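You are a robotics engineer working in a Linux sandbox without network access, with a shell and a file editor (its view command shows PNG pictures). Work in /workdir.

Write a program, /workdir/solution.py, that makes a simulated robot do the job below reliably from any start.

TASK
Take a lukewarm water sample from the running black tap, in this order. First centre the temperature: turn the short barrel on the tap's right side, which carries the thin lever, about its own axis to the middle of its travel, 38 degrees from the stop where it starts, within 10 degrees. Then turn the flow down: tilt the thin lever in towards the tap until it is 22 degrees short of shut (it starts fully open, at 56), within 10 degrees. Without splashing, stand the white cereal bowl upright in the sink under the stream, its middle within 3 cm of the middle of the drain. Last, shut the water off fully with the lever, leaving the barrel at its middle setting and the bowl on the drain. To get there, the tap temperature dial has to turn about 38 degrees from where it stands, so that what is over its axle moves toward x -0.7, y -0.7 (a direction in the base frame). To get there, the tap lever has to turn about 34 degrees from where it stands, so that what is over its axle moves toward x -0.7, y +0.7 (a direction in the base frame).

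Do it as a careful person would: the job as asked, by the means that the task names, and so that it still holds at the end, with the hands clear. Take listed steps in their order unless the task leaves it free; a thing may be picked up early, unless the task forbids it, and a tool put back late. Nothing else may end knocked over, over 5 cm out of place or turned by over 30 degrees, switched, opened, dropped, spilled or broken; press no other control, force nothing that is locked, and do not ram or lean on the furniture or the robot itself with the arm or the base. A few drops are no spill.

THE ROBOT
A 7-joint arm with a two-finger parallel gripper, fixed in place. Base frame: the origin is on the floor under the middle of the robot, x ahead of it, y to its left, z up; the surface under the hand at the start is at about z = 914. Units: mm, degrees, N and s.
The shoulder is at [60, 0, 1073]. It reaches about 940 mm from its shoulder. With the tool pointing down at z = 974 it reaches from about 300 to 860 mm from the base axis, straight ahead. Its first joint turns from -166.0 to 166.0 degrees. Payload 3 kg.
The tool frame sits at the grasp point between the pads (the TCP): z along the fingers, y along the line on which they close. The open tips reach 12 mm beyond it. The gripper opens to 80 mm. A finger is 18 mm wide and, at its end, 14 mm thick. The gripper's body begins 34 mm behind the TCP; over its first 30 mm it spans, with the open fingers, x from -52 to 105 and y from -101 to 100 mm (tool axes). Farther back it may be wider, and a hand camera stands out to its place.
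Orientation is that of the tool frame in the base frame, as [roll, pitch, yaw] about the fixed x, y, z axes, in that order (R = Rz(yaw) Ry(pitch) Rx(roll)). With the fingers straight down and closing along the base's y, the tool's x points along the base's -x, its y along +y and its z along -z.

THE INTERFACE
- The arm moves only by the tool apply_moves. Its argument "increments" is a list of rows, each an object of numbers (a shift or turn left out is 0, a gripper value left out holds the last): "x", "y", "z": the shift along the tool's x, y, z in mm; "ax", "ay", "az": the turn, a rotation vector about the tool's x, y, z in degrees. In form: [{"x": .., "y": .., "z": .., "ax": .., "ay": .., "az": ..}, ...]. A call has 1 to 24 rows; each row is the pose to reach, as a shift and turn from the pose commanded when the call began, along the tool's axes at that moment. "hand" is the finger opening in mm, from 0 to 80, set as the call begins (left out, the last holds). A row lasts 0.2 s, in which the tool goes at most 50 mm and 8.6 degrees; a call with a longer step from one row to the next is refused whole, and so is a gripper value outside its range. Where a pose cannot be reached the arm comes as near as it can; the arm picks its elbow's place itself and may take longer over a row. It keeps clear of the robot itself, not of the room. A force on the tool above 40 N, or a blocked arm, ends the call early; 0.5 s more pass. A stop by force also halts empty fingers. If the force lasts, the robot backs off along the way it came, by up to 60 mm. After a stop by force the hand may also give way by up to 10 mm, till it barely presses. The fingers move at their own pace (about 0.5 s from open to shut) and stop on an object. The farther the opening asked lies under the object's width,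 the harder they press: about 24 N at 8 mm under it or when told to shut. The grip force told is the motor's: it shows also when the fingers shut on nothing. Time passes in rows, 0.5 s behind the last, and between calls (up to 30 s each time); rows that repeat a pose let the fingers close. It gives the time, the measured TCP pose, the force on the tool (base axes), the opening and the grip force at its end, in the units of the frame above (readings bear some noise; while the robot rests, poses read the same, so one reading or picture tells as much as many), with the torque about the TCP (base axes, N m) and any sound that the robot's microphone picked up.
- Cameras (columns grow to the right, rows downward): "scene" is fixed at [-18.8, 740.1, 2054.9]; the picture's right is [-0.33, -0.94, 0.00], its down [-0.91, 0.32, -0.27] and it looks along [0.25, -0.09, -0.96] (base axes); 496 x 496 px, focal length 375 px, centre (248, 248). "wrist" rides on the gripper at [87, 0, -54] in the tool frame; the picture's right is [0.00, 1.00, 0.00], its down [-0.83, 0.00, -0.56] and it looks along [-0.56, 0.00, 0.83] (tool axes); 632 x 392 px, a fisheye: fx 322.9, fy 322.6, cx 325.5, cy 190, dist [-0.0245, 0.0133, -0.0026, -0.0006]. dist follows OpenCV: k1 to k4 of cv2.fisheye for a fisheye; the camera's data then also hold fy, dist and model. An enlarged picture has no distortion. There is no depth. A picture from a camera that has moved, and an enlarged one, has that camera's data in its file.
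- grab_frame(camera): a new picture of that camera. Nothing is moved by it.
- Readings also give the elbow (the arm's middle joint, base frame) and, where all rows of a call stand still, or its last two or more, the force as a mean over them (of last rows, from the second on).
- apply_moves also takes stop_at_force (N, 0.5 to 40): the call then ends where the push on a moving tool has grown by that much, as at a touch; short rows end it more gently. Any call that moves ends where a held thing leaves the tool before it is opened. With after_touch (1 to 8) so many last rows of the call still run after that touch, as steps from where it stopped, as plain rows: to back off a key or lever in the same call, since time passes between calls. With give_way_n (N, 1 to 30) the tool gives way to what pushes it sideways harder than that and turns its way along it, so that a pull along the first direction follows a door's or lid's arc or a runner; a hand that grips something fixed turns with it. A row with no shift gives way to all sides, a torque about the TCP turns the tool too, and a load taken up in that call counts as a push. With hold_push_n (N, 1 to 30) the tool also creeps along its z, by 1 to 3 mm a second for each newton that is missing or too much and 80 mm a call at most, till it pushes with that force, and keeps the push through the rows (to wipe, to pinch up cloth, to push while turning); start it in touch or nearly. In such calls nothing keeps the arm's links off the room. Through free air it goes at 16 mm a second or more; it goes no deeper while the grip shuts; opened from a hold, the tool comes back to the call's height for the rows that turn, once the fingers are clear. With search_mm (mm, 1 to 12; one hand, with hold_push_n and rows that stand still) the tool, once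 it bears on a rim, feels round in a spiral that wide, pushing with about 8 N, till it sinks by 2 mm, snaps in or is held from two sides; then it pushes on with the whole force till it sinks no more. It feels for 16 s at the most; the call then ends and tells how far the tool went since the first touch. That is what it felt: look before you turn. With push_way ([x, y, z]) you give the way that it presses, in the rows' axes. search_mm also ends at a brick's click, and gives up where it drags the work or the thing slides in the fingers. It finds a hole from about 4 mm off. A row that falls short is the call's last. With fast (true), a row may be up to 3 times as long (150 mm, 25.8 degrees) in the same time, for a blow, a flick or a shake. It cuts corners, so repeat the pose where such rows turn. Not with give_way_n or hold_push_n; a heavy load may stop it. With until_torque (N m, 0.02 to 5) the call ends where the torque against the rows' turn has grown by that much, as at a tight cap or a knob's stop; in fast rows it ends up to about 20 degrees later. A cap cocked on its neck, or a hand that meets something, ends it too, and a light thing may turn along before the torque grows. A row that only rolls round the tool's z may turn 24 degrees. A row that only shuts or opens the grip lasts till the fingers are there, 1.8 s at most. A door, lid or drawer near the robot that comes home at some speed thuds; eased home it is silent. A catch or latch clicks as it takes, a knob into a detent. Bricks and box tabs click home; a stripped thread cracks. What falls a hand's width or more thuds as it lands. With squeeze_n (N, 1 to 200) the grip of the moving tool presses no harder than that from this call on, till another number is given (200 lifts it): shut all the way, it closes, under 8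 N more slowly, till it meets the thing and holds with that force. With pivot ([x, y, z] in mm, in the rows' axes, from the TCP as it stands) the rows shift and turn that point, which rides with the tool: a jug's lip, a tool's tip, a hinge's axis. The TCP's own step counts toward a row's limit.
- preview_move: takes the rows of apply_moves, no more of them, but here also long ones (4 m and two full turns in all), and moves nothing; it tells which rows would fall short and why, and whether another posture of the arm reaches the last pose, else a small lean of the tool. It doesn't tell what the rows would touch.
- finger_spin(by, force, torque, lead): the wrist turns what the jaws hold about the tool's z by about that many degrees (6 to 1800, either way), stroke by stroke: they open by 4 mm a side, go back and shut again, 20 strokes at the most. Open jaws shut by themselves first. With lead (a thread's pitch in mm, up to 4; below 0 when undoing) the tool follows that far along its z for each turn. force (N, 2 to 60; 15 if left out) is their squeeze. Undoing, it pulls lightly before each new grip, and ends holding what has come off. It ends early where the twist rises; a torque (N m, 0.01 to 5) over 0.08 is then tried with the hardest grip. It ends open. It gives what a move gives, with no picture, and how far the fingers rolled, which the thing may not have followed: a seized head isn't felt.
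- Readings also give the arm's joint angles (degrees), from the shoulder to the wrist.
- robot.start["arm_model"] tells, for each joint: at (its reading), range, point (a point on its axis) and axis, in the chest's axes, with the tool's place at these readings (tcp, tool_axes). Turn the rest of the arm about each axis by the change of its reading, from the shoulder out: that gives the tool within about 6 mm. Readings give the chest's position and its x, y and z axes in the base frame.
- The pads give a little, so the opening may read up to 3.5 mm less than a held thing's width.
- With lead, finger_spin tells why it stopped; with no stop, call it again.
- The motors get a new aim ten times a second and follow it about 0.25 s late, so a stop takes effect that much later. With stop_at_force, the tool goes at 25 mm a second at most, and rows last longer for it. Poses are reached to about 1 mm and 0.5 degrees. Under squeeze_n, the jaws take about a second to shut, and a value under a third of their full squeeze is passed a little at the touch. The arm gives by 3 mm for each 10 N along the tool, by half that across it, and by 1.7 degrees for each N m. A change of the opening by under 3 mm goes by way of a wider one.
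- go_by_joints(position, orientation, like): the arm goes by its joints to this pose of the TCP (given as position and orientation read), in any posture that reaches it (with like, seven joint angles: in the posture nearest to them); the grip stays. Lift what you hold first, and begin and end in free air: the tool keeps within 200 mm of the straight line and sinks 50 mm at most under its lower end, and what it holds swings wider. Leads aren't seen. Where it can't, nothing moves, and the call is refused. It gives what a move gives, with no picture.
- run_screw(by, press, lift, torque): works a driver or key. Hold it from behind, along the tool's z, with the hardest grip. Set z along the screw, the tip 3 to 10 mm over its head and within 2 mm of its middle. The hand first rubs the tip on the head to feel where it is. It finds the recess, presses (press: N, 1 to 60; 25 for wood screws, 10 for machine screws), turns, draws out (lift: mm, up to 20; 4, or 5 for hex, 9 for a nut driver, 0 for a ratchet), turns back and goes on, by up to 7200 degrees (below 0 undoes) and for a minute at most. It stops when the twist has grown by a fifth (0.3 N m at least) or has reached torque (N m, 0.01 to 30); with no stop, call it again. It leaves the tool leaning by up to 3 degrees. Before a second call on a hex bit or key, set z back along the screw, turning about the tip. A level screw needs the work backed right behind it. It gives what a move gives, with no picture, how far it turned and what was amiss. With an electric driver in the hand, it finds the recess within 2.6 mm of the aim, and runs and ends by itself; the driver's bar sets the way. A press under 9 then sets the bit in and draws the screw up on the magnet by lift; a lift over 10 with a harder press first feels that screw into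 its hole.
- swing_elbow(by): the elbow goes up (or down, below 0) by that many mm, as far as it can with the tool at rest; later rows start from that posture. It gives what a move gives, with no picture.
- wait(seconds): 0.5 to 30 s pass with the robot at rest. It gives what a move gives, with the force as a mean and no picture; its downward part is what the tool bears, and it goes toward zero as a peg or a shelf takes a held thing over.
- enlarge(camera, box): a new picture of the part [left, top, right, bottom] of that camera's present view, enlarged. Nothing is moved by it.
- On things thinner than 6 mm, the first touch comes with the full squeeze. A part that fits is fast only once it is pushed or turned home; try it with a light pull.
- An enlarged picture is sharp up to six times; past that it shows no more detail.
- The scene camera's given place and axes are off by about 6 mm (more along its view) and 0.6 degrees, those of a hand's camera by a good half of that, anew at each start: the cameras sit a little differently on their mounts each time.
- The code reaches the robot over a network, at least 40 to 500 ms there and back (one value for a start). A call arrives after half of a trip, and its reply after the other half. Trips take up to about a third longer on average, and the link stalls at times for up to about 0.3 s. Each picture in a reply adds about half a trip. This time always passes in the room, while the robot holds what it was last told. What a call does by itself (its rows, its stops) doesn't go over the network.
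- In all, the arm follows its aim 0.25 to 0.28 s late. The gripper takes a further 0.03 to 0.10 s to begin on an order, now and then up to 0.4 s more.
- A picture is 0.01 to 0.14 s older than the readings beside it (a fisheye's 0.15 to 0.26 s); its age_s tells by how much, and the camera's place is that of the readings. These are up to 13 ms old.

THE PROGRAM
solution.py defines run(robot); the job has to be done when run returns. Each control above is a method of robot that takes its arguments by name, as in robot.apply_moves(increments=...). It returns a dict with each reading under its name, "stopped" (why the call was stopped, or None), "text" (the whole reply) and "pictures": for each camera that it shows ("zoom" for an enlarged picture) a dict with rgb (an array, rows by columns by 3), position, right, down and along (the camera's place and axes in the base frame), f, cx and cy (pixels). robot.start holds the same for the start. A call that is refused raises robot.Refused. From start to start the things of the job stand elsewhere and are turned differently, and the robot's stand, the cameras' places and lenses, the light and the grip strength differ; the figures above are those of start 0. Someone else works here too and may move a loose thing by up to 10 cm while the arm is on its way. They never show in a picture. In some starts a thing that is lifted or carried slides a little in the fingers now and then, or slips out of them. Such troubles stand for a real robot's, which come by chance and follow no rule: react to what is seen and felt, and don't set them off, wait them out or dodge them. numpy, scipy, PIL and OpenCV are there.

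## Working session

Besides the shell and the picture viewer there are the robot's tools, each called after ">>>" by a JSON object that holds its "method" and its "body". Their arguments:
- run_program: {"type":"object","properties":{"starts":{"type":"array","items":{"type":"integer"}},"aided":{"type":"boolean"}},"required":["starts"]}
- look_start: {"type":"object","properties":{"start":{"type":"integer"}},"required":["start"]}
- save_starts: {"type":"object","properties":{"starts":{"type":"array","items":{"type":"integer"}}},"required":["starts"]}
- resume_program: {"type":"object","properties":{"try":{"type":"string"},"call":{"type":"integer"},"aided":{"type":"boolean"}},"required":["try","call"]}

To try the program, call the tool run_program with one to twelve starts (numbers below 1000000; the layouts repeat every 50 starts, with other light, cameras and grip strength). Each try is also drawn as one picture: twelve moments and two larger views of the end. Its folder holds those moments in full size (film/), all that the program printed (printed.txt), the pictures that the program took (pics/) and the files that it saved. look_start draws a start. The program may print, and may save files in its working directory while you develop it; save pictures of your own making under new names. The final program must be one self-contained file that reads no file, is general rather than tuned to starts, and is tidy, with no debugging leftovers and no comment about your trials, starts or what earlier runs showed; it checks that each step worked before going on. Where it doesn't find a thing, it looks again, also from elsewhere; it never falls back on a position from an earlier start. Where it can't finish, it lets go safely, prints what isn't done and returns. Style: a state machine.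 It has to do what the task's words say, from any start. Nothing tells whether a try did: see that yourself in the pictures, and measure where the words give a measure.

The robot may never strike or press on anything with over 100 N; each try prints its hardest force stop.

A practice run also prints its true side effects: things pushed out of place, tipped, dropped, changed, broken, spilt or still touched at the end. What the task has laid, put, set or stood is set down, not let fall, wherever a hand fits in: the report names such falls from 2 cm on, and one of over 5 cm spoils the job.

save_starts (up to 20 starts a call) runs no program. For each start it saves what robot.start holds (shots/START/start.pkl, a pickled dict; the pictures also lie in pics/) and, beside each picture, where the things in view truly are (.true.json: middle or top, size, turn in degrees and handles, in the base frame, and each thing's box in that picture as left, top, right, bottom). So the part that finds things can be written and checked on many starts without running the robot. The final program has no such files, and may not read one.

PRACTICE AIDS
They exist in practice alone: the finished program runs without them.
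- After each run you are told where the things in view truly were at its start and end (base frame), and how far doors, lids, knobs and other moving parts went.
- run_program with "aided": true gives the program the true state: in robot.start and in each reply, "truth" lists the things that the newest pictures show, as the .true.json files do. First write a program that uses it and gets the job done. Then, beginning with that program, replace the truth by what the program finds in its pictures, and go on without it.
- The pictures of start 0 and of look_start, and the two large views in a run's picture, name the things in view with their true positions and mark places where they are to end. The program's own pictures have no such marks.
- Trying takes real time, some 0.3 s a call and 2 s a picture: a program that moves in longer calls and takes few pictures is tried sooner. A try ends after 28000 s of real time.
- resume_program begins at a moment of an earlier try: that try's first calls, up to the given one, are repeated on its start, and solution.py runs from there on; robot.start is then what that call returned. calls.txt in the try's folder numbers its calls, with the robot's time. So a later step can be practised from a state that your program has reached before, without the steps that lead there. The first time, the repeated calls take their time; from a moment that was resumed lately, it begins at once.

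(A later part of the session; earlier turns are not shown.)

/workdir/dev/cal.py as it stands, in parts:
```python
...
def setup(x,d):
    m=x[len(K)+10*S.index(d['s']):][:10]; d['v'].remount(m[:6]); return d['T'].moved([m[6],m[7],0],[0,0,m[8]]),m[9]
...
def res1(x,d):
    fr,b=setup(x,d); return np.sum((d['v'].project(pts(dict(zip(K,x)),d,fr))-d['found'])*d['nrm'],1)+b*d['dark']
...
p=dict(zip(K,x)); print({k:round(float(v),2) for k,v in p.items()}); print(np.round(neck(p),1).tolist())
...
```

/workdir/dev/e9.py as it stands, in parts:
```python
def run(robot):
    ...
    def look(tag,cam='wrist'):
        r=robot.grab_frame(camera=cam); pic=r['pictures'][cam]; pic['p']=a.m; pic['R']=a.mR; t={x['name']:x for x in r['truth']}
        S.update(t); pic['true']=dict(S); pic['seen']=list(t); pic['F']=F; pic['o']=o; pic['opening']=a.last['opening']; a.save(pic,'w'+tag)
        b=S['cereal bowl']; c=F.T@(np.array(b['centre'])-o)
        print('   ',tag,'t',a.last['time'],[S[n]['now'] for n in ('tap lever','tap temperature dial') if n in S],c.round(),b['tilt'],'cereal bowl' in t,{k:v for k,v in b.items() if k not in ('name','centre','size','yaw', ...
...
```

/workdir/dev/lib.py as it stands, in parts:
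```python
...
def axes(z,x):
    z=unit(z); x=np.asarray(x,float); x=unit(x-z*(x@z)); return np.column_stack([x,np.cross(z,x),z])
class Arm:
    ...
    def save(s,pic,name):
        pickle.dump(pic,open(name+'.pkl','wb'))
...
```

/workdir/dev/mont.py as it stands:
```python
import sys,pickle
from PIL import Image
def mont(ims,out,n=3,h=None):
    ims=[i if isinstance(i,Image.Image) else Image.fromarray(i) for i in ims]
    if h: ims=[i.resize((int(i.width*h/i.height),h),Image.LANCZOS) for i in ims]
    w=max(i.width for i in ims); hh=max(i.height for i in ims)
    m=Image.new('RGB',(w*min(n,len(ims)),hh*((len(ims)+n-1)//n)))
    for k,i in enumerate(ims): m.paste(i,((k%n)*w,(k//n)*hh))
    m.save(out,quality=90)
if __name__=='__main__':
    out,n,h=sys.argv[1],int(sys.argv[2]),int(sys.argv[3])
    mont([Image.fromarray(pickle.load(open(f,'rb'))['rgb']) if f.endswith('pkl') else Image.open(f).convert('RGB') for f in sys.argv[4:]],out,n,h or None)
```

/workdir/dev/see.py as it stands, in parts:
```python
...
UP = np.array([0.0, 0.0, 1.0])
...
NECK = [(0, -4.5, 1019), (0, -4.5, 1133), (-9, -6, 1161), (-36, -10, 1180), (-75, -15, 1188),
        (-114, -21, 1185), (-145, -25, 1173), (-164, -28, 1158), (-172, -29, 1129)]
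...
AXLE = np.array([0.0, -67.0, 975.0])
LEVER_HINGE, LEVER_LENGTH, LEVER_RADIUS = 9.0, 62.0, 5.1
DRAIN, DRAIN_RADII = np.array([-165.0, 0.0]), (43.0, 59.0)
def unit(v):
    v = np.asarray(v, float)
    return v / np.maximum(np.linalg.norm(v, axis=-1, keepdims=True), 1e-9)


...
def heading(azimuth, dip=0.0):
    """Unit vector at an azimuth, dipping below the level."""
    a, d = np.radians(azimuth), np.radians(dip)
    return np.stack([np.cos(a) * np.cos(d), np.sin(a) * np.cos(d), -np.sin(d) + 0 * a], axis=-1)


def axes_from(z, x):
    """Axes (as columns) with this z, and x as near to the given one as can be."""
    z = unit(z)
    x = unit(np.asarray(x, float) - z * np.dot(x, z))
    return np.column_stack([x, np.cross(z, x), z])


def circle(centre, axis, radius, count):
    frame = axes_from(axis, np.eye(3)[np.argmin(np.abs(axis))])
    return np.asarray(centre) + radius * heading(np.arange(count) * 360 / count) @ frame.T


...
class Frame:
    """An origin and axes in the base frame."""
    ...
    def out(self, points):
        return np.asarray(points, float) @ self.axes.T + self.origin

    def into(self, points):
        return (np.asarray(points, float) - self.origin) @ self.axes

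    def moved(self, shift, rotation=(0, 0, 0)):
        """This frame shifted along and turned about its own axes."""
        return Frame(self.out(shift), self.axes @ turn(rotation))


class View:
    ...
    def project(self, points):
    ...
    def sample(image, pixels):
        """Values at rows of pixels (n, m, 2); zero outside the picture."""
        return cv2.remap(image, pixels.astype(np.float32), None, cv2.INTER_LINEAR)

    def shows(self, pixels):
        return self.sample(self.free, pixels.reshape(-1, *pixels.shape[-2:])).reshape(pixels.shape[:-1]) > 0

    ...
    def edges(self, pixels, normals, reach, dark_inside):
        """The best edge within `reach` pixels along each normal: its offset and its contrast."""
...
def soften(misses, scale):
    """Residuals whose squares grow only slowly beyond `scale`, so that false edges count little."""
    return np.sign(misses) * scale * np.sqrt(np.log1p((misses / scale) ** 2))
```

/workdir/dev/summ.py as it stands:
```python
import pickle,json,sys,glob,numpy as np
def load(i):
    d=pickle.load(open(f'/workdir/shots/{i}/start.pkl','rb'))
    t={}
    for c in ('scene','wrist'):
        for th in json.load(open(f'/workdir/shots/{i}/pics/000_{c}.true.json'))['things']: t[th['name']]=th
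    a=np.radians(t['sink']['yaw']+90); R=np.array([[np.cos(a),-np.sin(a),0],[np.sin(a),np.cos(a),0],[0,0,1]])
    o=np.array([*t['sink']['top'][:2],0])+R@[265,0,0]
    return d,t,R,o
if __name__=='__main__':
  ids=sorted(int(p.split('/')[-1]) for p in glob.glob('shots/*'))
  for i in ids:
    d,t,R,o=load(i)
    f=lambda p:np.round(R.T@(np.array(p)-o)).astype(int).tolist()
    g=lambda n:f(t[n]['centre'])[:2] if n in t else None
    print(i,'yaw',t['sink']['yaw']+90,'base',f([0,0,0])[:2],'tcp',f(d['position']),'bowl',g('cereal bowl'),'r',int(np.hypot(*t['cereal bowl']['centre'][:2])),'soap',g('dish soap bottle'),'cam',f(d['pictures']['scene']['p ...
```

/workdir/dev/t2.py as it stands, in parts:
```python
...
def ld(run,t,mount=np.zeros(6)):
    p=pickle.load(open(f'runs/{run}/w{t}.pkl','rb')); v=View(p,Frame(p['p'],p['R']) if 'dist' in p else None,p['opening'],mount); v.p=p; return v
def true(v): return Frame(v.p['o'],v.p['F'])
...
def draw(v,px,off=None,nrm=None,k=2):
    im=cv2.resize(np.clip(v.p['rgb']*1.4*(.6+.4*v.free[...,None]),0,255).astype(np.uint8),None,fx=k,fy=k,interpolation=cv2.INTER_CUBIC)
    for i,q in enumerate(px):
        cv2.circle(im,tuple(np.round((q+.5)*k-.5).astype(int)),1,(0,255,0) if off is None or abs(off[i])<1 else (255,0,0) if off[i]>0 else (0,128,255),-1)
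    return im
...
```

View /workdir/dev/a.jpg

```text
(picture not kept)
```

```bash
cd /workdir; cat >> dev/cal.py <<'E'
for d in D:
    if 'ri' in d:
        k=(d['kind']==0)&(d['w']>.3); r=res1(x,d)[k]; n=d['nrm'][k]; w=np.ones(len(r))
        for _ in range(5): s=np.linalg.lstsq(n*w[:,None],r*w,rcond=None)[0]; w=1/np.sqrt(1+((r-n@s)/.5)**2)
        fr,_=setup(x,d); print(d['s'],fr.into(d['v'].camera.origin).round(),'age',d['v'].p['age_s'],'shift',s,'rest %.2f'%np.median(abs(r-n@s)))
E
sed -i 's/use(px,nr,False,.7,2)/use(px,nr,False,.02,2)/; s/(d\[.w.\]>.3)\] for d in D/(d["w"]>.001)] for d in D/' dev/cal.py; rm dev/cal.json; python3 dev/cal.py | tail -36
```

```text
[[0.0, -4.8, 1025.0], [0.0, -4.8, 1131.9], [-2.8, -5.2, 1150.1], [-11.7, -6.5, 1164.1], [-25.4, -8.4, 1173.8], [-44.9, -11.2, 1181.6], [-74.2, -15.5, 1187.6], [-111.0, -20.7, 1185.9], [-141.8, -25.2, 1177.5], [-161.4, -28.0, 1165.0], [-172.2, -29.5, 1147.6], [-171.6, -29.4, 1129.0]]
3 [ 1.34 -2.21  3.32 -0.12 -0.33 -0.18  0.13  0.17  0.01 -0.42]
4 [ 1.49 -0.13 -0.23  0.19  0.07  0.12  0.76  0.72  0.   -0.26]
6 [ 1.12  1.72  0.49 -0.19 -0.02  0.12  1.5  -0.6   0.   -0.16]
mean [-0.38 -0.35 -0.14  0.   -0.03 -0.    0.07  0.01  0.   -0.04] sd [1.71 2.21 4.18 0.07 0.08 0.14 0.27 0.16 0.   0.13] max [ 5.13  6.31 10.2   0.19  0.33  0.37  1.5   0.72  0.01  0.42]
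4 [-504. -356. 1248.] age 0.224 shift [-0.17  0.4 ] rest 0.24
4 [-462.  -76. 1195.] age 0.223 shift [ 0.24 -0.33] rest 0.38
4 [-341. -188. 1034.] age 0.205 shift [0.47 0.41] rest 0.29
4 [-263. -216. 1047.] age 0.224 shift [-0.5 -0.6] rest 0.20
4 [ -55. -238. 1146.] age 0.217 shift [ 1.22 -0.59] rest 0.35
4 [-263. -215. 1047.] age 0.206 shift [ 0.16 -0.21] rest 0.21
4 [-108. -247. 1111.] age 0.23 shift [ 1.   -1.04] rest 0.20
4 [-263. -216. 1047.] age 0.231 shift [ 0.16 -0.67] rest 0.19
4 [-385. -241. 1073.] age 0.211 shift [-0.17  0.21] rest 0.22
4 [-118. -223. 1124.] age 0.205 shift [ 0.75 -0.95] rest 0.25
4 [-263. -217. 1045.] age 0.206 shift [1.   0.04] rest 0.20
6 [-503. -357. 1250.] age 0.178 shift [-0.08 -0.16] rest 0.27
6 [-458.  -76. 1195.] age 0.164 shift [ 0.37 -0.03] rest 0.39
6 [-362. -148. 1034.] age 0.187 shift [0.75 0.5 ] rest 0.33
6 [-261. -216. 1049.] age 0.176 shift [-0.17 -0.05] rest 0.21
6 [ -56. -238. 1147.] age 0.179 shift [-0.17  0.55] rest 0.36
6 [-261. -217. 1047.] age 0.187 shift [-0.06  0.83] rest 0.30
6 [-108. -247. 1111.] age 0.188 shift [-0.26  0.08] rest 0.21
6 [-261. -217. 1048.] age 0.188 shift [ 0.02 -0.31] rest 0.23
6 [-382. -244. 1074.] age 0.16 shift [-0.11 -0.31] rest 0.21
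6 [-118. -223. 1125.] age 0.184 shift [ 0.85 -0.13] rest 0.25
6 [-263. -217. 1048.] age 0.19 shift [-0.09 -0.46] rest 0.26
3 [-415. -299. 1219.] age 0.198 shift [ 0.49 -0.04] rest 0.37
3 [-346. -129. 1101.] age 0.196 shift [-0.16 -0.06] rest 0.31
3 [-286. -143.  993.] age 0.211 shift [ 1.07 -0.12] rest 0.23
3 [-184. -345. 1160.] age 0.205 shift [-0.79 -0.36] rest 0.28
3 [-477. -348. 1227.] age 0.212 shift [0.24 0.06] rest 0.37
3 [-476. -148. 1199.] age 0.19 shift [-0.3 -0.3] rest 0.44
3 [-299. -379. 1197.] age 0.205 shift [0.38 0.2 ] rest 0.36
3 [-330. -298. 1247.] age 0.217 shift [-0.62  0.28] rest 0.37
3 [-298. -197. 1128.] age 0.185 shift [-0.23 -0.76] rest 0.38
```

```bash
cd /workdir; cat > dev/t4.py <<'E'
from t2 import *
import json
J=json.load(open('dev/cal.json')); out=[]
for run in ('012_start6','012_start4'):
  m=np.array(J['m'][run.split('start')[1]])
  for t in ('C','B','0a','1a'):
    v=ld(run,t,m[:6]); T=true(v); rr=np.arange(25,75,.25); h=heading(np.arange(0,360,1.))
    P=np.array([-165,0,695])+h[None]*rr[:,None,None]; im=v.sample(v.rgb,v.project(T.out(P)))
    im=np.clip(im*1.5,0,255).astype(np.uint8); im[::40,::10]=(0,255,0); out.append(cv2.resize(im,None,fx=1.3,fy=1.6))
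mont(out,'dev/a.jpg',4)
E
python3 dev/t4.py
```

```text
(no output)
```

View /workdir/dev/a.jpg

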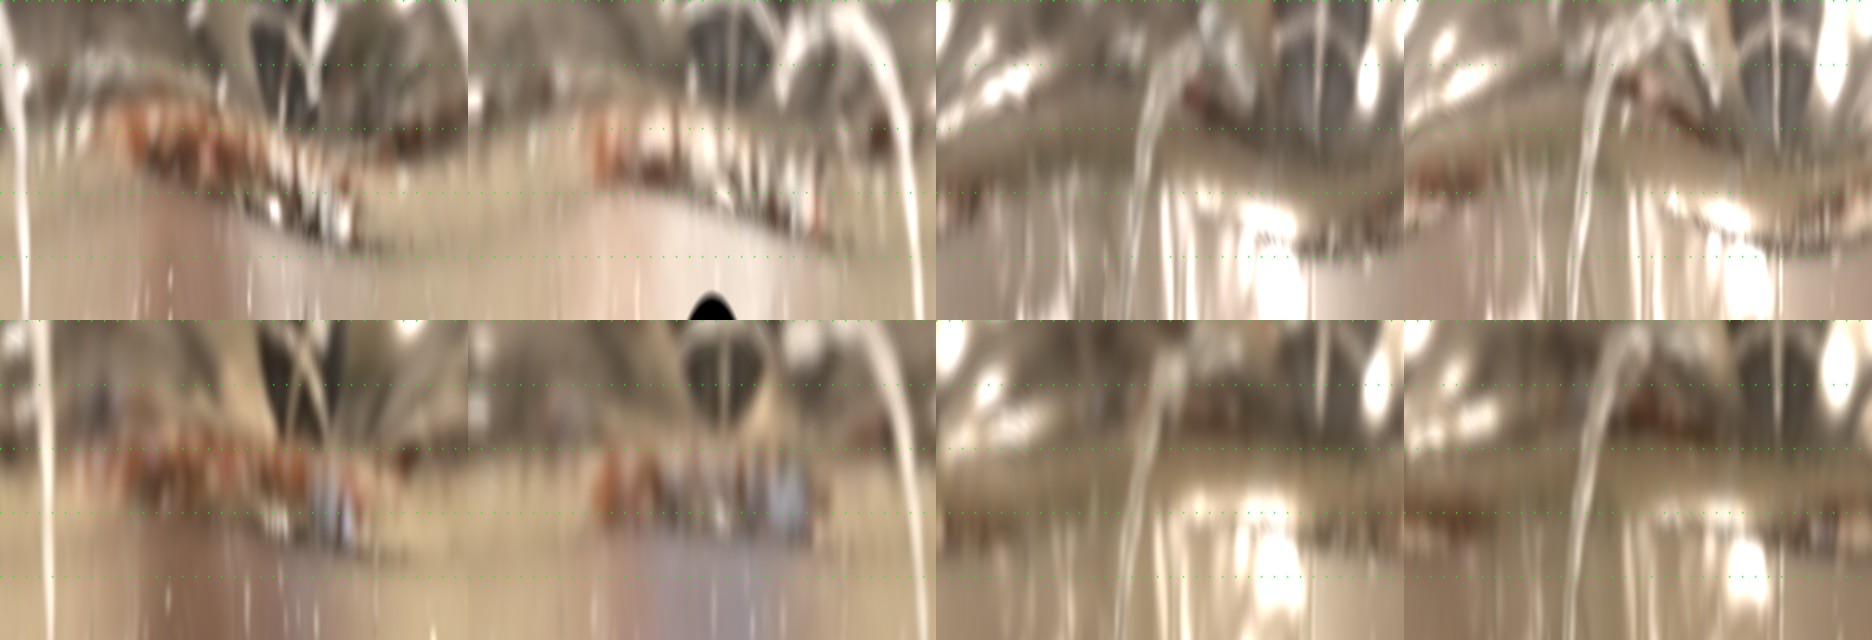

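```bash
cd /workdir; ls runs/012_start6/film; python3 -c "
from PIL import Image
im=Image.open('runs/012_start6/film.png'); print(im.size); w,h=im.size; im.crop((0,int(h*.5),w,h)).save('dev/a.png')"
```

```text
00_0s.png
01_12s.png
02_24s.png
03_30s.png
04_43s.png
05_50s.png
06_66s.png
07_77s.png
08_90s.png
09_95s.png
10_107s.png
11_107s.png
(1280, 1000)
```

View /workdir/dev/a.png

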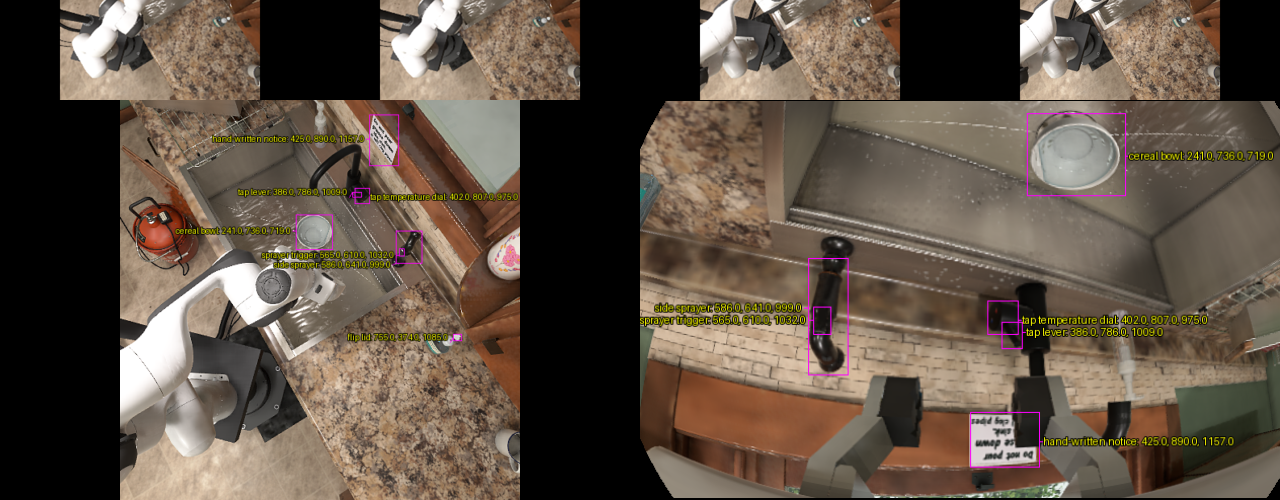

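>>> {"method": "look_start", "body": {"start": 6}}

```text
time: 0.0
position: [357.0, 346.8, 1170.9]
orientation: [180.0, 0.0, 180.0]
contact_force: [0.4, -0.7, 0.8]
wrist_torque: [-0.03, -0.04, -0.03]
opening: 79.9
grasp_force: 0.1
joint angles: [48.0, -18.8, 1.2, 123.9, 0.4, 74.8, 49.0]
elbow: [45.0, -16.7, 1400.2]
chest position: [-0.0, -0.1, 1073.1]
chest axes: [[1.0, 0.0004, 0.0], [-0.0004, 1.0, 0.0], [0.0, 0.0, 1.0]]
pictures: runs/014_start6/pics/000_scene.png, runs/014_start6/pics/000_wrist.png
```

>>> {"method": "look_start", "body": {"start": 4}}

```text
time: 0.0
position: [528.6, -70.4, 1225.8]
orientation: [180.0, 0.0, 180.0]
contact_force: [0.7, -0.5, 0.5]
wrist_torque: [-0.03, 0.04, -0.02]
opening: 80.1
grasp_force: 0.2
joint angles: [-6.5, -15.6, -1.8, 112.9, -0.5, 82.7, -8.1]
elbow: [53.5, -1.0, 1401.9]
chest position: [-0.1, 0.0, 1073.0]
chest axes: [[1.0, 0.0002, 0.0], [-0.0002, 1.0, 0.0], [0.0, 0.0, 1.0]]
pictures: runs/015_start4/pics/000_scene.png, runs/015_start4/pics/000_wrist.png
```

```bash
cd /workdir; python3 dev/mont.py dev/a.jpg 2 700 runs/014_start6/pics/000_scene.png runs/015_start4/pics/000_scene.png
```

```text
(no output)
```

View /workdir/dev/a.jpg

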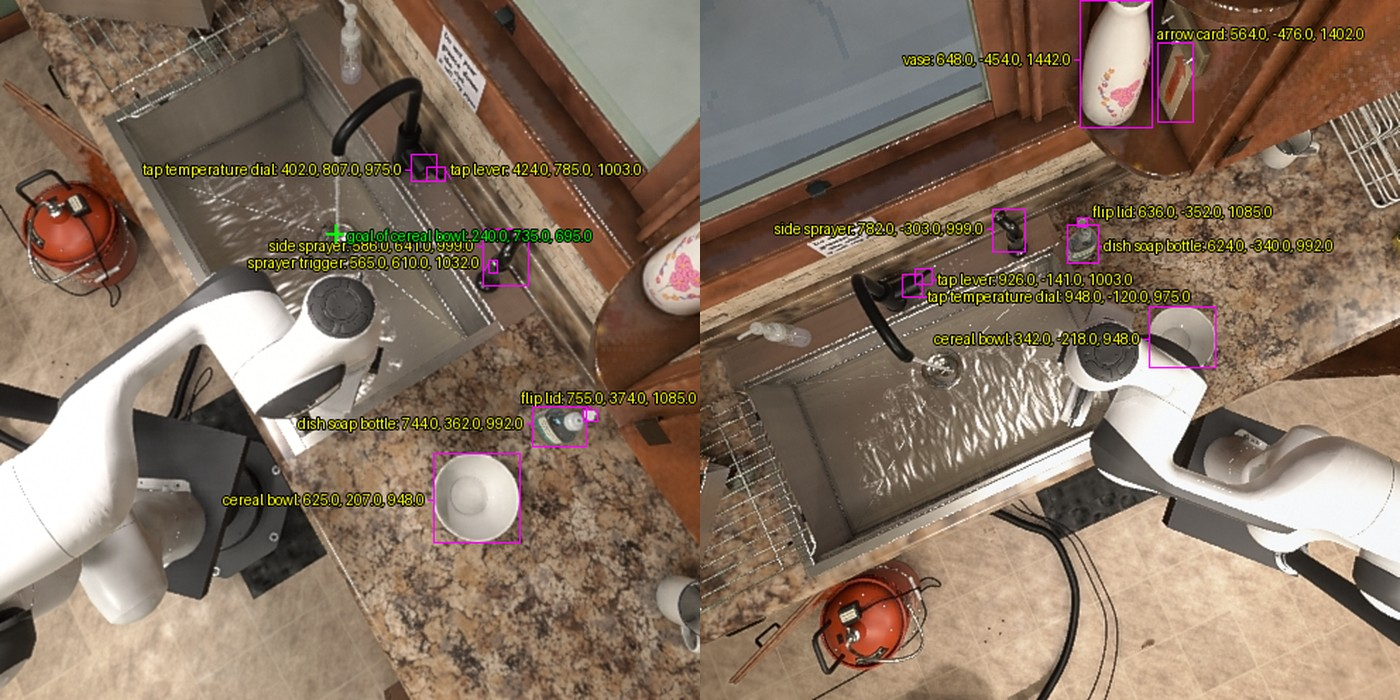

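```bash
cd /workdir; python3 - <<'E'
s=open('dev/see.py').read()
a=s.index('NECK = '); b=s.index('AXLE = ')
s=s[:a]+'''NECK = [(0, -4.8, 1025), (0, -4.8, 1132), (-2.8, -5.2, 1150), (-11.7, -6.5, 1164), (-25.4, -8.4, 1173.8),
        (-45, -11.2, 1181.6), (-74, -15.5, 1187.6), (-111, -20.7, 1186), (-141.8, -25.2, 1177.5),
        (-161.4, -28, 1165), (-172.2, -29.5, 1147.6), (-171.6, -29.4, 1129)]
TAP = [((0, -4.8, 916.7), (0, -4.8, 919), 27.0), ((0, -4.8, 919), (0, -4.8, 1025), 22.9),
       ((0, -4.8, 975), (0, -77.3, 975), 22.1)] + [(a, b, 11.8) for a, b in zip(NECK, NECK[1:])]
'''+s[b:]
s=s.replace('9.0, 62.0, 5.1','9.0, 62.0, 5.4')
s+='''

BOWL_SHAPE = np.array([(68, 73.5), (66.5, 75), (62, 74.3), (56, 73), (46, 70), (36, 65), (26, 58), (16, 49), (6, 39), (0, 35)])


def bowl_outline(view, bowl, count=90):
    """Points (in the bowl's frame) on the bowl's outline in a view, with their pixels and normals."""
    surface = np.vstack([circle(UP * height, UP, radius, 72) for height, radius in BOWL_SHAPE])
    eye = bowl.into(view.camera.origin)
    middle = UP * BOWL_SHAPE[0, 0] * 0.6
    seen = (surface - eye) @ axes_from(middle - eye, np.cross(middle - eye, [1, 0.3, 0.1]))
    flat = seen[:, :2] / np.maximum(seen[:, 2:], 1.0)
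    hull = cv2.convexHull(flat.astype(np.float32), returnPoints=False)[:, 0]
    hull = np.r_[hull, hull[0]]
    run = np.r_[0, np.cumsum(np.linalg.norm(np.diff(flat[hull], axis=0), axis=1))]
    points = np.column_stack([np.interp(np.arange(count) / count * run[-1], run, c) for c in surface[hull].T])
    tangents = unit(np.roll(points, -1, axis=0) - np.roll(points, 1, axis=0))
    pixels, normals = view.normals(bowl.out(points), tangents @ bowl.axes.T, bowl.out(middle))
    keep = view.shows(pixels[None])[0]
    return points[keep], pixels[keep], normals[keep]


def fit_bowl(views, bowl, spread, reaches=(8, 5, 3, 2)):
    """Fit the bowl's frame to its outline; `spread` is how far it may be off (shift, then tilt about x and y).

    Returns the frame and the share of the outline that was found where it belongs."""
    spread, x = np.array(spread, float), np.zeros(5)

    def place(x):
        return bowl.moved(x[:3], [*x[3:], 0])

    def misses(x):
        frame = place(x)
        return np.concatenate([np.sum((view.project(frame.out(points)) - found) * normals, axis=1)
                               for view, (points, found, normals, _) in zip(views, matches)])

    for reach in reaches:
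        matches = []
        for view in views:
            points, pixels, normals = bowl_outline(view, place(x))
            if len(points) < 20:
                return bowl, 0.0
            offsets, contrast = view.edges(pixels, normals, reach, False)
            matches.append((points, pixels + normals * offsets[:, None], normals, np.clip(contrast / 0.15, 0, 1)))
        weights = np.concatenate([m[3] for m in matches])
        x = least_squares(lambda x: np.r_[soften(misses(x), reach / 4) * weights, x / spread],
                          x, x_scale=spread, max_nfev=10).x
    return place(x), np.mean((np.abs(misses(x)) < 1.2) & (weights > 0.3))
'''
open('dev/see.py','w').write(s)
E
cat > dev/t5.py <<'E'
from t2 import *
import json
J=json.load(open('dev/cal.json')); out=[]
def tilt(fr): return np.degrees(np.arccos(fr.axes[2,2]))
for run in ('012_start6','012_start4'):
  m=np.array(J['m'][run.split('start')[1]])
  for t in ('H','P','L','M','U','T','O','V','W','X','2a','Y'):
    v=ld(run,t,m[:6]); T=true(v); b=v.p['true']['cereal bowl']; c=np.array(b['centre']); t0=time.time()
    fr,sh=fit_bowl([v],Frame(c-34*UP,T.axes),[10,10,10,10,10])
    print(run,t,'err',(fr.out(34*UP)-c)@T.axes,'tilt %.1f'%tilt(fr),b['tilt'],(fr.axes[:,2]@T.axes)[:2]*57,'share %.2f'%sh,'%.2f'%(time.time()-t0))
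    if t in ('H','P','L','M','U','V'):
        P,px,nr=bowl_outline(v,fr); off,c=v.edges(px,nr,4,False); out.append(draw(v,px,off))
mont(out,'dev/a.jpg',3,410)
E
python3 dev/t5.py
```

```text
012_start6 H err [ 3.03 -1.4  -3.27] tilt 1.9 0 [-1.61 -1.08] share 0.90 0.04
012_start6 P err [ 0.3  -2.55  0.96] tilt 0.2 0 [-0.04  0.21] share 0.94 0.04
012_start6 L err [ 0.93 -2.1   0.62] tilt 0.4 1 [0.42 0.11] share 0.93 0.05
012_start6 M err [ 0.04 -2.71  1.02] tilt 1.2 1 [ 0.56 -1.07] share 0.89 0.05
012_start6 U err [ 1.1  -2.49  0.31] tilt 0.8 1 [ 0.28 -0.79] share 0.90 0.04
012_start6 T err [ 0.42 -3.03  1.04] tilt 0.6 0 [-0.57 -0.02] share 0.90 0.06
012_start6 O err [ 0.19 -2.98  0.68] tilt 3.3 4 [ 2.16 -2.45] share 0.81 0.04
012_start6 V err [ 0.03 -2.32  0.97] tilt 3.8 4 [ 2.68 -2.62] share 0.89 0.04
012_start6 W err [-0.2  -1.45  1.07] tilt 4.1 4 [ 2.5  -3.26] share 0.85 0.04
012_start6 X err [-0.2  -0.91  1.13] tilt 4.0 4 [ 2.58 -3.05] share 0.88 0.05
012_start6 2a err [ 0.28  3.16 -2.88] tilt 5.7 4 [ 5.05 -2.6 ] share 0.89 0.05
012_start6 Y err [ 1.48  0.16 -0.86] tilt 3.5 4 [ 1.97 -2.89] share 0.80 0.05
012_start4 H err [-1.36 -0.66  2.75] tilt 0.6 0 [ 0.6  -0.01] share 1.00 0.03
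012_start4 P err [-1.02  0.37  1.97] tilt 0.2 0 [ 0.08 -0.2 ] share 0.99 0.04
012_start4 L err [-0.77 -0.82  0.68] tilt 0.4 1 [-0.35 -0.09] share 0.92 0.04
012_start4 M err [1.05 0.11 1.38] tilt 0.3 0 [-0.23 -0.16] share 0.76 0.05
012_start4 U err [1.67 0.33 1.51] tilt 0.5 0 [-0.41 -0.19] share 0.86 0.05
012_start4 T err [0.6  0.41 1.85] tilt 0.2 0 [0.13 0.14] share 0.77 0.05
012_start4 O err [ 0.83 -0.07  1.48] tilt 4.0 4 [ 2.76 -2.87] share 0.71 0.04
012_start4 V err [0.15 0.5  1.36] tilt 4.2 4 [ 3.24 -2.65] share 0.96 0.04
012_start4 W err [0.38 0.67 0.98] tilt 3.7 4 [ 2.78 -2.35] share 0.92 0.05
012_start4 X err [-1.69 -0.77  2.75] tilt 4.2 4 [ 3.46 -2.35] share 0.93 0.04
012_start4 2a err [-0.86  5.51 -1.69] tilt 7.0 4 [ 6.47 -2.42] share 0.89 0.03
012_start4 Y err [1.82 0.91 1.85] tilt 3.3 4 [ 2.21 -2.44] share 0.91 0.03
```

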